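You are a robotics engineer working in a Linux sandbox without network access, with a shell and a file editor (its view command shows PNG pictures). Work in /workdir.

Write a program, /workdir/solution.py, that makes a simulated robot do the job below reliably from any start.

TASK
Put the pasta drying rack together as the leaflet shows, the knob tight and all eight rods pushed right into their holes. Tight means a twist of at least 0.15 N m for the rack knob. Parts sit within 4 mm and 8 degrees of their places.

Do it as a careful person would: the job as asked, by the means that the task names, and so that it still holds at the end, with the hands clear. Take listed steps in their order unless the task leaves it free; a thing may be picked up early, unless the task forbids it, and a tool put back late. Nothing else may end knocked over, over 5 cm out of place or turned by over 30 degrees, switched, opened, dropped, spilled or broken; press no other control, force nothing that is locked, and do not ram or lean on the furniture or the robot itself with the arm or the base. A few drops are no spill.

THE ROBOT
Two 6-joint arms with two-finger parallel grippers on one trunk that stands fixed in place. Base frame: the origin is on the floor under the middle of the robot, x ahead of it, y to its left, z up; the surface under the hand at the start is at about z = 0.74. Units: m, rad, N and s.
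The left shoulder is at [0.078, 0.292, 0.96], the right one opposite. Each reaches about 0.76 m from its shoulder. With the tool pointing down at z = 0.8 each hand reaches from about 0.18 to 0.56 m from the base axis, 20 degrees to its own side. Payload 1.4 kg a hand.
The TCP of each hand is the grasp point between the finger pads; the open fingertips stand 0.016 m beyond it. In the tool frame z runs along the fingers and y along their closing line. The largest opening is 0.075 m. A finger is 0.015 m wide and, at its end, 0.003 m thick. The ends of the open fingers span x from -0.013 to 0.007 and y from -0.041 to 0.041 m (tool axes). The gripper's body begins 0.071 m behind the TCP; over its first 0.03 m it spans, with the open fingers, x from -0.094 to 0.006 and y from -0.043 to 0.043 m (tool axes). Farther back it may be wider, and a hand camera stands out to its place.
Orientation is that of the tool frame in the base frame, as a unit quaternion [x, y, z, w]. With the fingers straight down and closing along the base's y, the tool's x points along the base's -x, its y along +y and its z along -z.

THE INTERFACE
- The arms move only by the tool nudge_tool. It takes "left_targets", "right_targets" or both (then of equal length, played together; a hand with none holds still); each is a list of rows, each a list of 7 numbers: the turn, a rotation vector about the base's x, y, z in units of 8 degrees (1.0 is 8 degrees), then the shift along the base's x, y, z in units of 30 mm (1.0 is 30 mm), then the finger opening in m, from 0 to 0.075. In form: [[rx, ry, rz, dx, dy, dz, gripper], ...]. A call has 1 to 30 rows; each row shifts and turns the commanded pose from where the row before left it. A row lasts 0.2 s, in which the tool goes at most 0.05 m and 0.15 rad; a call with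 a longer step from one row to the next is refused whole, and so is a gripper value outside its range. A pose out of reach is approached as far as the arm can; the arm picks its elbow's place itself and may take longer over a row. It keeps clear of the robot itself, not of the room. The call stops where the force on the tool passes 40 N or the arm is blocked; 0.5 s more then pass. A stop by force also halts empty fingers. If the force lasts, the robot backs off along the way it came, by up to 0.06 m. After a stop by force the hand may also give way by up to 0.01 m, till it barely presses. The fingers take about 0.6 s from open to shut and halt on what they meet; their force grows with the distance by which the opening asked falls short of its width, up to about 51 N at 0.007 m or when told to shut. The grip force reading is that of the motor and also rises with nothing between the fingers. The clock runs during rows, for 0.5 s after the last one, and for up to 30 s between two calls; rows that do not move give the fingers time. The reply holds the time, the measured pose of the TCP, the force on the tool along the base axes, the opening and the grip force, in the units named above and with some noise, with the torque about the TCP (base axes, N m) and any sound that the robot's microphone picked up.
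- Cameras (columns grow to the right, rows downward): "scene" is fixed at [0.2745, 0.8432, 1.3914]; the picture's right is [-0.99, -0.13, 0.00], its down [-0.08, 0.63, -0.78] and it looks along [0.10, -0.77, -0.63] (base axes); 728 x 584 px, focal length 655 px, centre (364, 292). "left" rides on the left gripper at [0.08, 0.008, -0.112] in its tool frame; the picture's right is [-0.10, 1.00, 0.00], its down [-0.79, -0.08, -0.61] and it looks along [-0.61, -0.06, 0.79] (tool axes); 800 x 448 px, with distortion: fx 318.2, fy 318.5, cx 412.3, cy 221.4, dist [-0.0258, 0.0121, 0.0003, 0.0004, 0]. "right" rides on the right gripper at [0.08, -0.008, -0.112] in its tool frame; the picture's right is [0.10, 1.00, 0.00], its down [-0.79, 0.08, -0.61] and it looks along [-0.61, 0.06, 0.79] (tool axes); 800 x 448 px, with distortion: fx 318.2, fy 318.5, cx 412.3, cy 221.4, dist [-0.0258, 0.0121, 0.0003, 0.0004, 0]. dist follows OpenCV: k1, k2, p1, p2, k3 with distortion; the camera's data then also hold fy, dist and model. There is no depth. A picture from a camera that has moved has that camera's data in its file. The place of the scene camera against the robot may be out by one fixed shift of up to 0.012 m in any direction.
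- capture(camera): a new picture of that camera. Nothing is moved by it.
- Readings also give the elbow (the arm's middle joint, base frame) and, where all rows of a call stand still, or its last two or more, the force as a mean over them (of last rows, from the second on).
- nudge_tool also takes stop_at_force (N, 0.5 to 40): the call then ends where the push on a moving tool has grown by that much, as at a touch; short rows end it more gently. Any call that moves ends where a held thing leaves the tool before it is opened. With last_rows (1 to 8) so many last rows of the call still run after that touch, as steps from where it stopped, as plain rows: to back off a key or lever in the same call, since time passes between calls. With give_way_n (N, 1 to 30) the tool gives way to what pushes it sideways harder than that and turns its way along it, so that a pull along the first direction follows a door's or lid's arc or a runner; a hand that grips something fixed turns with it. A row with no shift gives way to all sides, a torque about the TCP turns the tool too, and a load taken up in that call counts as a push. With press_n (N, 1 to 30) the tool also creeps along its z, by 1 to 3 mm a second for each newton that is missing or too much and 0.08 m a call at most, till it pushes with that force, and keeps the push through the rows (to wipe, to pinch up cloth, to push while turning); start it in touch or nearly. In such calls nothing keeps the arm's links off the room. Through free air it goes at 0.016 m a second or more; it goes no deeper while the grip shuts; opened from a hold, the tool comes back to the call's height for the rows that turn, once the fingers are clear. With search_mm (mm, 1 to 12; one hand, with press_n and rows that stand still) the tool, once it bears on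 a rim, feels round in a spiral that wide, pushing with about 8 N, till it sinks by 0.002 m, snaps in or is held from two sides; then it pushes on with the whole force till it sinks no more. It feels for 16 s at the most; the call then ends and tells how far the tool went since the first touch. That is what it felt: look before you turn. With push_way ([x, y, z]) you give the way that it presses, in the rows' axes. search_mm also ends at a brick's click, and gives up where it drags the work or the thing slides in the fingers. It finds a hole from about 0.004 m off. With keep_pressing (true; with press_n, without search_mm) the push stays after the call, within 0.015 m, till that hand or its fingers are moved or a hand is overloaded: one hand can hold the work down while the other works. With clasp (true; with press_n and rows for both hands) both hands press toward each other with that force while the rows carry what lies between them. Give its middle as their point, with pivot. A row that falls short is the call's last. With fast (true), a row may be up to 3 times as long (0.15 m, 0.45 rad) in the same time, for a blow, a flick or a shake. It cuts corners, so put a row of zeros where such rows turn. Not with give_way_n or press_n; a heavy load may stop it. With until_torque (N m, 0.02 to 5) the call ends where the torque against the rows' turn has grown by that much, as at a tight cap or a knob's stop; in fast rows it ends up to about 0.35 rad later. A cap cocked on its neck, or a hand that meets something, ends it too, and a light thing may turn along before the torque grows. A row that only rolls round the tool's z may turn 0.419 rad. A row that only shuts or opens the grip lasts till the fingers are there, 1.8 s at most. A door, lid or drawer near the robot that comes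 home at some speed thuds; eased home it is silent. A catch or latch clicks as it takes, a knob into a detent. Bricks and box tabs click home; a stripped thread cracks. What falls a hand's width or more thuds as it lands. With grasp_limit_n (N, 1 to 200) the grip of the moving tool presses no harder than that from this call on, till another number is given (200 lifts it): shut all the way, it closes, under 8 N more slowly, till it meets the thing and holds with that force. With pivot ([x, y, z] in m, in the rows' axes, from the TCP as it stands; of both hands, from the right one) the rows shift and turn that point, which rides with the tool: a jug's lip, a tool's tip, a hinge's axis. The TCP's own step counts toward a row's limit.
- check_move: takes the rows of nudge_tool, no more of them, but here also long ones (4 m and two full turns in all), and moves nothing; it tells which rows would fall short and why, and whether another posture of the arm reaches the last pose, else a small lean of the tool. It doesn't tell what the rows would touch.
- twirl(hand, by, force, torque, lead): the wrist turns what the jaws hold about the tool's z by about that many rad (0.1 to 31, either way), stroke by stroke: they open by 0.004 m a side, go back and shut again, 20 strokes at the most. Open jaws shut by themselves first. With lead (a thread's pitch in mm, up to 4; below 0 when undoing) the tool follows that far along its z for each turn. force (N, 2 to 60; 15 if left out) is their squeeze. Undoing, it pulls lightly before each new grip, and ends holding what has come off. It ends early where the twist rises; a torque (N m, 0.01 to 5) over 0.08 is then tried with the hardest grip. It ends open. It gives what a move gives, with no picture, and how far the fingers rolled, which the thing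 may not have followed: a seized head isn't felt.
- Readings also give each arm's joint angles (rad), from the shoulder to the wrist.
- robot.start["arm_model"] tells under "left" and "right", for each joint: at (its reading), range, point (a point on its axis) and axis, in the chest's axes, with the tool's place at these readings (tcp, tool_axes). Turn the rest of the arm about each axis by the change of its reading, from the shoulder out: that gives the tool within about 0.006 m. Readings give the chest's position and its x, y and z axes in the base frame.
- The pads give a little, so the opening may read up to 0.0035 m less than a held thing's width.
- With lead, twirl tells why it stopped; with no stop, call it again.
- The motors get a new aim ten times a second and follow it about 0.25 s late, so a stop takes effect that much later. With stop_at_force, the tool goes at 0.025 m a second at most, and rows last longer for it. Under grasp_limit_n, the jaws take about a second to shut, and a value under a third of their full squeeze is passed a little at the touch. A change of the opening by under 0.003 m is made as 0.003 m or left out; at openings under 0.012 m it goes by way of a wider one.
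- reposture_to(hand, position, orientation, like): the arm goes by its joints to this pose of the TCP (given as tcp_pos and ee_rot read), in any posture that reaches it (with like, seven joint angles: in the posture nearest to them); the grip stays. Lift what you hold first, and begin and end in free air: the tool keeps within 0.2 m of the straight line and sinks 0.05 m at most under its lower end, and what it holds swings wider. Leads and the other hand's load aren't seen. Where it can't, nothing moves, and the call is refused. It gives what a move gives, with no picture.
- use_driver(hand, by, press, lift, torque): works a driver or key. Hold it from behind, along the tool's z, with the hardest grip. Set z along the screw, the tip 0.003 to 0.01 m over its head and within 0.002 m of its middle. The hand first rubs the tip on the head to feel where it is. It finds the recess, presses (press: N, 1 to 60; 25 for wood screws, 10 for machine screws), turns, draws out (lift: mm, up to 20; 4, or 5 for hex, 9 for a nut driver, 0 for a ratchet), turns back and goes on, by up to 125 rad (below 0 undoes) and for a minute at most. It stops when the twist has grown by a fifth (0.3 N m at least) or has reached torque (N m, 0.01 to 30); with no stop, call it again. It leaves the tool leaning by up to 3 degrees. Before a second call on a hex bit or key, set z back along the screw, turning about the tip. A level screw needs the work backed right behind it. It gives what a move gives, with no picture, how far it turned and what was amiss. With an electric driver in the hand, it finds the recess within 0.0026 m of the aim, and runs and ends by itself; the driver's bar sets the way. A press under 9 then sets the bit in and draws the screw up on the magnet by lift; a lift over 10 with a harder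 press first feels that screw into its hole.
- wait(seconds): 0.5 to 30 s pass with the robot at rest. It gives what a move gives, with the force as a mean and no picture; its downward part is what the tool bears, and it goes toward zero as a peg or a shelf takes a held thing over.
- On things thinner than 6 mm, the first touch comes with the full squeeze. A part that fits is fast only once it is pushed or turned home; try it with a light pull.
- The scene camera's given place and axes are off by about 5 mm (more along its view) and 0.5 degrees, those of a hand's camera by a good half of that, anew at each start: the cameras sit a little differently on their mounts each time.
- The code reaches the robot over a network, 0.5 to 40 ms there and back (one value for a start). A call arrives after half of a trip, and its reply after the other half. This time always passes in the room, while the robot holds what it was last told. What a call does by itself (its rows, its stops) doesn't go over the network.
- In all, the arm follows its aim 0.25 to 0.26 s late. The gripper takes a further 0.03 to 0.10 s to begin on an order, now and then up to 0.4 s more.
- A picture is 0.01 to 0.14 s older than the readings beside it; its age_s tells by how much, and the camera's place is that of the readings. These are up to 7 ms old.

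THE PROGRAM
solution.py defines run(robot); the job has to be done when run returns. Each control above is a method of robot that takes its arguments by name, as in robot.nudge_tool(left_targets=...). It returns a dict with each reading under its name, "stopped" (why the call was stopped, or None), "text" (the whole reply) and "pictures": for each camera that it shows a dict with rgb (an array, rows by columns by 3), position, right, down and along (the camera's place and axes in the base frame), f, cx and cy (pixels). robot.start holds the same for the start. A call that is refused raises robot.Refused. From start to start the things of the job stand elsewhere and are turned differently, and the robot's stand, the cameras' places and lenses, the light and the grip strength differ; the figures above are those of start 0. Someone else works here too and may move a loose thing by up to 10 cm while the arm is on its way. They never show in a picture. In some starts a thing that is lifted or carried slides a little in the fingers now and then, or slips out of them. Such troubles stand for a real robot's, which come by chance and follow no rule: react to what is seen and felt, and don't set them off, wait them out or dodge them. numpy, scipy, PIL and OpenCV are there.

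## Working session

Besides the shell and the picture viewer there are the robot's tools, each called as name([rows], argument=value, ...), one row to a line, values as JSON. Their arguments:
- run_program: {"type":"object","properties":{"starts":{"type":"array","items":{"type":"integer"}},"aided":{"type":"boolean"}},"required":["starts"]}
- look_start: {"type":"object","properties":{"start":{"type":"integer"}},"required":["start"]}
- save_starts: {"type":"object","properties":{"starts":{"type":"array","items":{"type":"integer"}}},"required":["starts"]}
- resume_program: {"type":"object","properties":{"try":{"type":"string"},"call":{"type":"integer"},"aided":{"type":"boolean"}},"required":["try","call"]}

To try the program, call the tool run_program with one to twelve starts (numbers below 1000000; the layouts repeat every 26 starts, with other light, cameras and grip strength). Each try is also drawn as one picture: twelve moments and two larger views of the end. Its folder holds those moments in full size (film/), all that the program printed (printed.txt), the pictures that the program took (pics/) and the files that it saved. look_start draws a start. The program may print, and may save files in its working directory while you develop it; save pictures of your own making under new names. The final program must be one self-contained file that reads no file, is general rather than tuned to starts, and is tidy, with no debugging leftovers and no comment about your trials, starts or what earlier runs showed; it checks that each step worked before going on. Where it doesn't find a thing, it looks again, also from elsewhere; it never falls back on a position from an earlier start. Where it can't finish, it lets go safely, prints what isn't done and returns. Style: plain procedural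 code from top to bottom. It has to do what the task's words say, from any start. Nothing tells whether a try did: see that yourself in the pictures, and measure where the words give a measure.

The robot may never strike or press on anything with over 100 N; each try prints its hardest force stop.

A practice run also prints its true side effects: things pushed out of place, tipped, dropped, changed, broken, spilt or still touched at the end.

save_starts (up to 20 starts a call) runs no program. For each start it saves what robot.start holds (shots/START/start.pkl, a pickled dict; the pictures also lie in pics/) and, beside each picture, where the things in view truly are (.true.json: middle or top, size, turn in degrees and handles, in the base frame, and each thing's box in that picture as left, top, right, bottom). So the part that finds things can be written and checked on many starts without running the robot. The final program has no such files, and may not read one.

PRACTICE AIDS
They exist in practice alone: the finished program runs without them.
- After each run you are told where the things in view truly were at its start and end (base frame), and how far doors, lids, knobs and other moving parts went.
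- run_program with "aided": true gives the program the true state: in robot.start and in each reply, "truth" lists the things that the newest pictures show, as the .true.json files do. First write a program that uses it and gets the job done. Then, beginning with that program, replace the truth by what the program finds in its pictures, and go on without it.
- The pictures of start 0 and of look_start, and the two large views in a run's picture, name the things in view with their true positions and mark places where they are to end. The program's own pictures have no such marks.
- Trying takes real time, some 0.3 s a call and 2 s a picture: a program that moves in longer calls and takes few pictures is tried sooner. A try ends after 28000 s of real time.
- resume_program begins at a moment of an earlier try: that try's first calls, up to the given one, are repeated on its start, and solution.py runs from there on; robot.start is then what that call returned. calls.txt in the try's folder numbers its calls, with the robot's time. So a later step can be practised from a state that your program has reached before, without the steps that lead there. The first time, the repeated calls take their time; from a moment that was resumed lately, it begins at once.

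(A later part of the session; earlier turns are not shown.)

View /workdir/tmp/a.png

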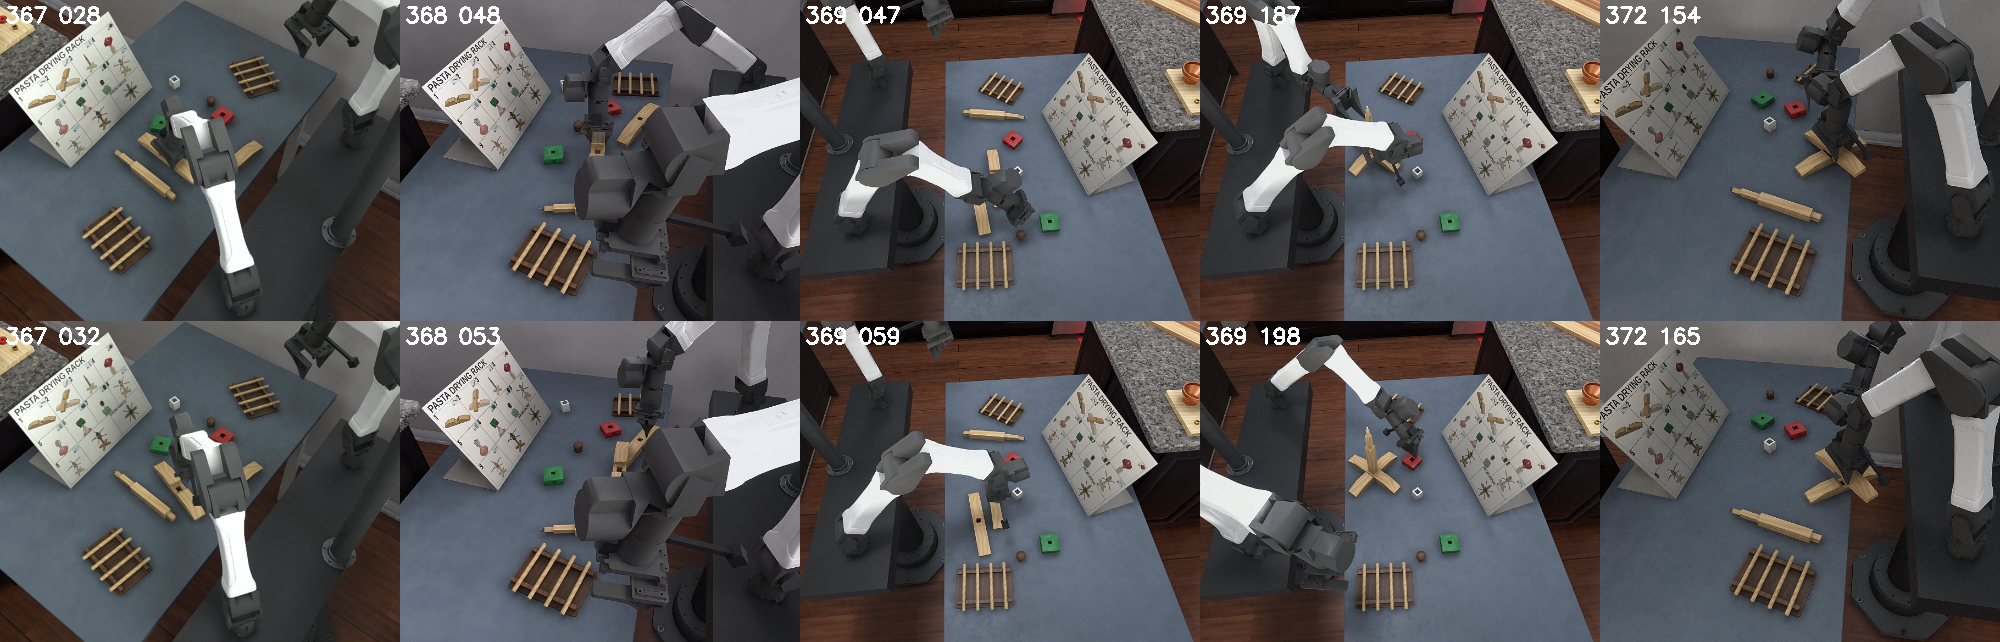

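View /workdir/tmp/c.png

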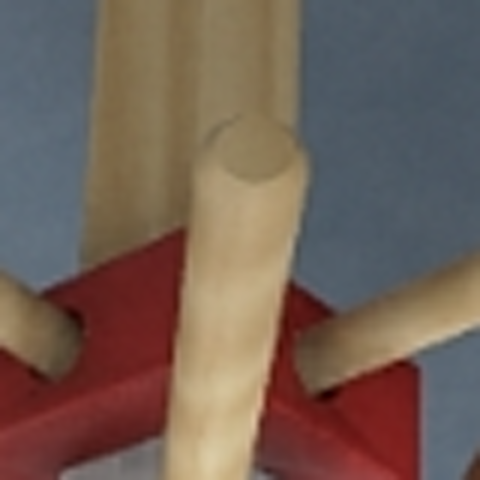

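run_program(starts=[379,380], aided=false)

```text
start 379: the program ran to its end; ended at 989 s after 722 calls; force stops 0; side effects: none; picture: runs/074_start379/film.png
truly, at the start (base frame, m): lower foot bar middle [0.605, 0.135, 0.754], turned 91.0 degrees; upper foot bar middle [0.439, 0.11, 0.754], turned 89.0 degrees; rack post middle [0.529, 0.311, 0.753], turned -90.0 degrees; red hub middle [0.61, -0.177, 0.752], turned -115.0 degrees; white spacer middle [0.691, 0.167, 0.757], turned 135.0 degrees; green hub middle [0.53, -0.039, 0.752], turned -70.0 degrees; drying rod middle [0.421, 0.469, 0.759], turned -112.0 degrees; drying rod middle [0.46, 0.454, 0.759], turned -112.0 degrees; drying rod middle [0.5, 0.438, 0.759], turned -112.0 degrees; drying rod middle [0.539, 0.422, 0.759], turned -112.0 degrees; drying rod middle [0.374, -0.213, 0.759], turned -113.0 degrees; drying rod middle [0.413, -0.229, 0.759], turned -113.0 degrees; drying rod middle [0.452, -0.246, 0.759], turned -113.0 degrees; drying rod middle [0.491, -0.262, 0.759], turned -113.0 degrees; rack knob middle [0.723, -0.114, 0.756], turned 63.0 degrees; rod rest middle [0.432, -0.237, 0.75], turned -113.0 degrees
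truly, at the end (base frame, m): lower foot bar middle [0.424, 0.004, 0.754], turned -44.0 degrees; upper foot bar middle [0.424, 0.004, 0.754], turned -133.0 degrees; rack post middle [0.424, 0.004, 0.876], turned -44.0 degrees; red hub middle [0.424, 0.004, 0.93], turned -44.0 degrees; white spacer middle [0.424, 0.004, 0.959], turned -134.0 degrees; green hub middle [0.424, 0.004, 0.988], turned 91.0 degrees; drying rod middle [0.367, -0.054, 0.926], turned -135.0 degrees; drying rod middle [0.482, -0.053, 0.926], turned -45.0 degrees; drying rod middle [0.505, 0.005, 0.984], turned 1.0 degrees; drying rod middle [0.424, 0.085, 0.985], turned 90.0 degrees; drying rod middle [0.481, 0.062, 0.926], turned 45.0 degrees; drying rod middle [0.366, 0.061, 0.926], turned 135.0 degrees; drying rod middle [0.343, 0.004, 0.984], turned -180.0 degrees; drying rod middle [0.426, -0.077, 0.985], turned -88.0 degrees; rack knob middle [0.424, 0.004, 1.016], turned 139.0 degrees; rod rest middle [0.482, 0.445, 0.75], turned -112.0 degrees
Setback: the green hub is not where it was
The rack is together, its knob tight and its eight rods home.

start 380: the program ran to its end; ended at 975 s after 669 calls; force stops 0; side effects: none; picture: runs/074_start380/film.png
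truly, at the start (base frame, m): lower foot bar middle [0.593, 0.043, 0.754], turned 102.0 degrees; upper foot bar middle [0.485, 0.029, 0.754], turned -77.0 degrees; rack post middle [0.412, 0.236, 0.753], turned -85.0 degrees; red hub middle [0.36, -0.18, 0.752], turned 100.0 degrees; white spacer middle [0.516, -0.193, 0.757], turned 5.0 degrees; green hub middle [0.654, -0.308, 0.752], turned -74.0 degrees; drying rod middle [0.384, 0.341, 0.759], turned -56.0 degrees; drying rod middle [0.419, 0.365, 0.759], turned -56.0 degrees; drying rod middle [0.454, 0.389, 0.759], turned -56.0 degrees; drying rod middle [0.489, 0.412, 0.759], turned -56.0 degrees; drying rod middle [0.346, -0.379, 0.759], turned -73.0 degrees; drying rod middle [0.386, -0.366, 0.759], turned -73.0 degrees; drying rod middle [0.427, -0.354, 0.759], turned -73.0 degrees; drying rod middle [0.468, -0.342, 0.759], turned -73.0 degrees; rack knob middle [0.516, -0.129, 0.756], turned -74.0 degrees; rod rest middle [0.407, -0.36, 0.75], turned -73.0 degrees
truly, at the end (base frame, m): lower foot bar middle [0.367, -0.014, 0.754], turned -134.0 degrees; upper foot bar middle [0.368, -0.014, 0.754], turned 137.0 degrees; rack post middle [0.368, -0.014, 0.876], turned -45.0 degrees; red hub middle [0.367, -0.014, 0.93], turned 135.0 degrees; white spacer middle [0.367, -0.014, 0.959], turned 135.0 degrees; green hub middle [0.367, -0.014, 0.988], turned 0.0 degrees; drying rod middle [0.309, -0.07, 0.926], turned 44.0 degrees; drying rod middle [0.424, -0.072, 0.926], turned 134.0 degrees; drying rod middle [0.448, -0.017, 0.984], turned 177.0 degrees; drying rod middle [0.368, 0.067, 0.984], turned -91.0 degrees; drying rod middle [0.425, 0.043, 0.926], turned -135.0 degrees; drying rod middle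 [0.311, 0.044, 0.926], turned -46.0 degrees; drying rod middle [0.286, -0.014, 0.984], turned 0.0 degrees; drying rod middle [0.367, -0.095, 0.984], turned 90.0 degrees; rack knob middle [0.368, -0.014, 1.016], turned 2.0 degrees; rod rest middle [0.407, -0.36, 0.75], turned -73.0 degrees
Setback: the lower foot bar is not where it was
The rack is together, its knob tight and its eight rods home.
```

```bash
cd /workdir; cmp solution.py runs/074_start380/solution.py && cmp solution.py runs/072_start355/solution.py && echo same; grep -c "RESUME\|pickle\|open(" solution.py; head -12 solution.py; grep -l "left the tool" runs/07[234]_*/printed.txt | wc -l; cat runs/07[234]_*/printed.txt | grep -c "left the tool"; grep -l "not where it was" runs/07[234]_*/printed.txt | wc -l; cat runs/07[234]_*/printed.txt | cut -c1-60 | sort | uniq -c; python3 - <<'E'
import glob,cv2,numpy as np
cv2.imwrite('/workdir/tmp/a.png',np.hstack([cv2.resize(cv2.imread(sorted(glob.glob(f'/workdir/runs/074_start{s}/film/*.png'))[-1]),(728,584)) for s in (379,380)]))
E
```

```text
same
0
"""Puts the pasta drying rack together as its leaflet shows."""

from functools import lru_cache
from itertools import product

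import cv2
import numpy as np
from scipy.linalg import block_diag, eigh
from scipy.spatial import ConvexHull
from scipy.spatial.distance import cdist
from scipy.spatial.transform import Rotation

4
5
9
      1 Setback: a move was stopped: stopped in row 4 (left hand): t
      1 Setback: a move was stopped: stopped in row 4 (right hand): 
      1 Setback: a move was stopped: stopped in row 5 (left hand): t
      1 Setback: a move was stopped: stopped in row 5 (right hand): 
      1 Setback: a move was stopped: stopped in row 6 (right hand): 
      1 Setback: the green hub is not where it was
      5 Setback: the lower foot bar is not where it was
      2 Setback: the rack knob is not where it was
      1 Setback: the red hub is not where it was
      1 Setback: the upper foot bar is not where it was
     26 The rack is together, its knob tight and its eight rods home
```

View /workdir/tmp/a.png

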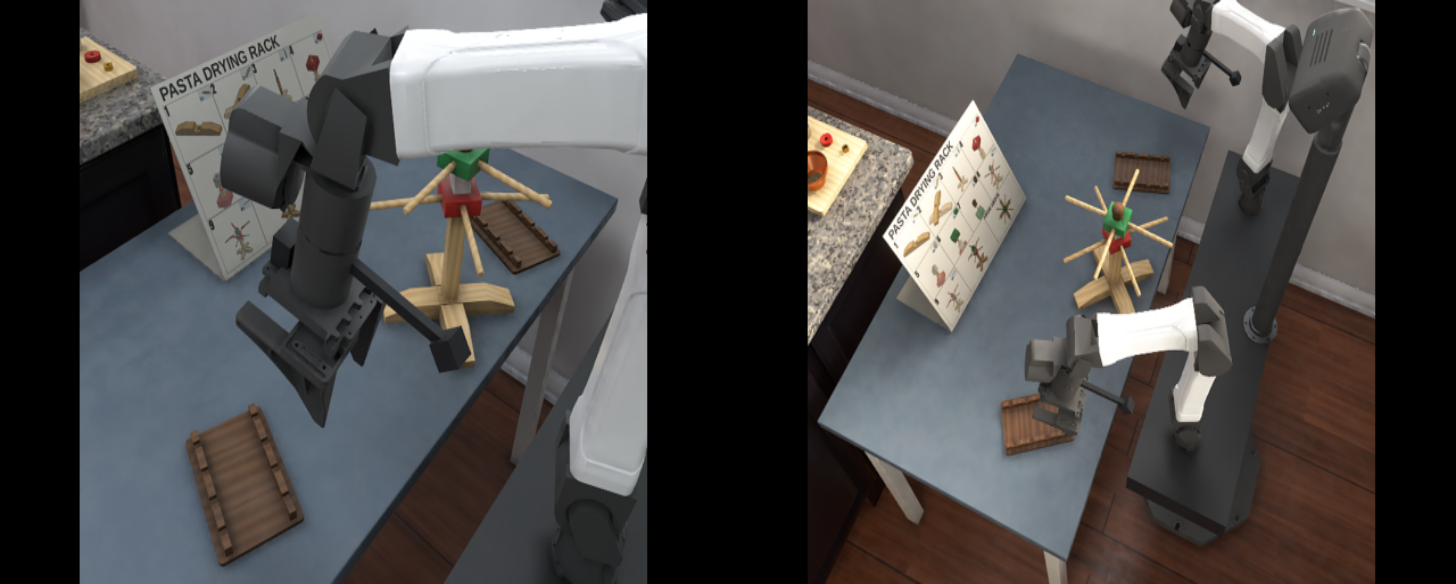

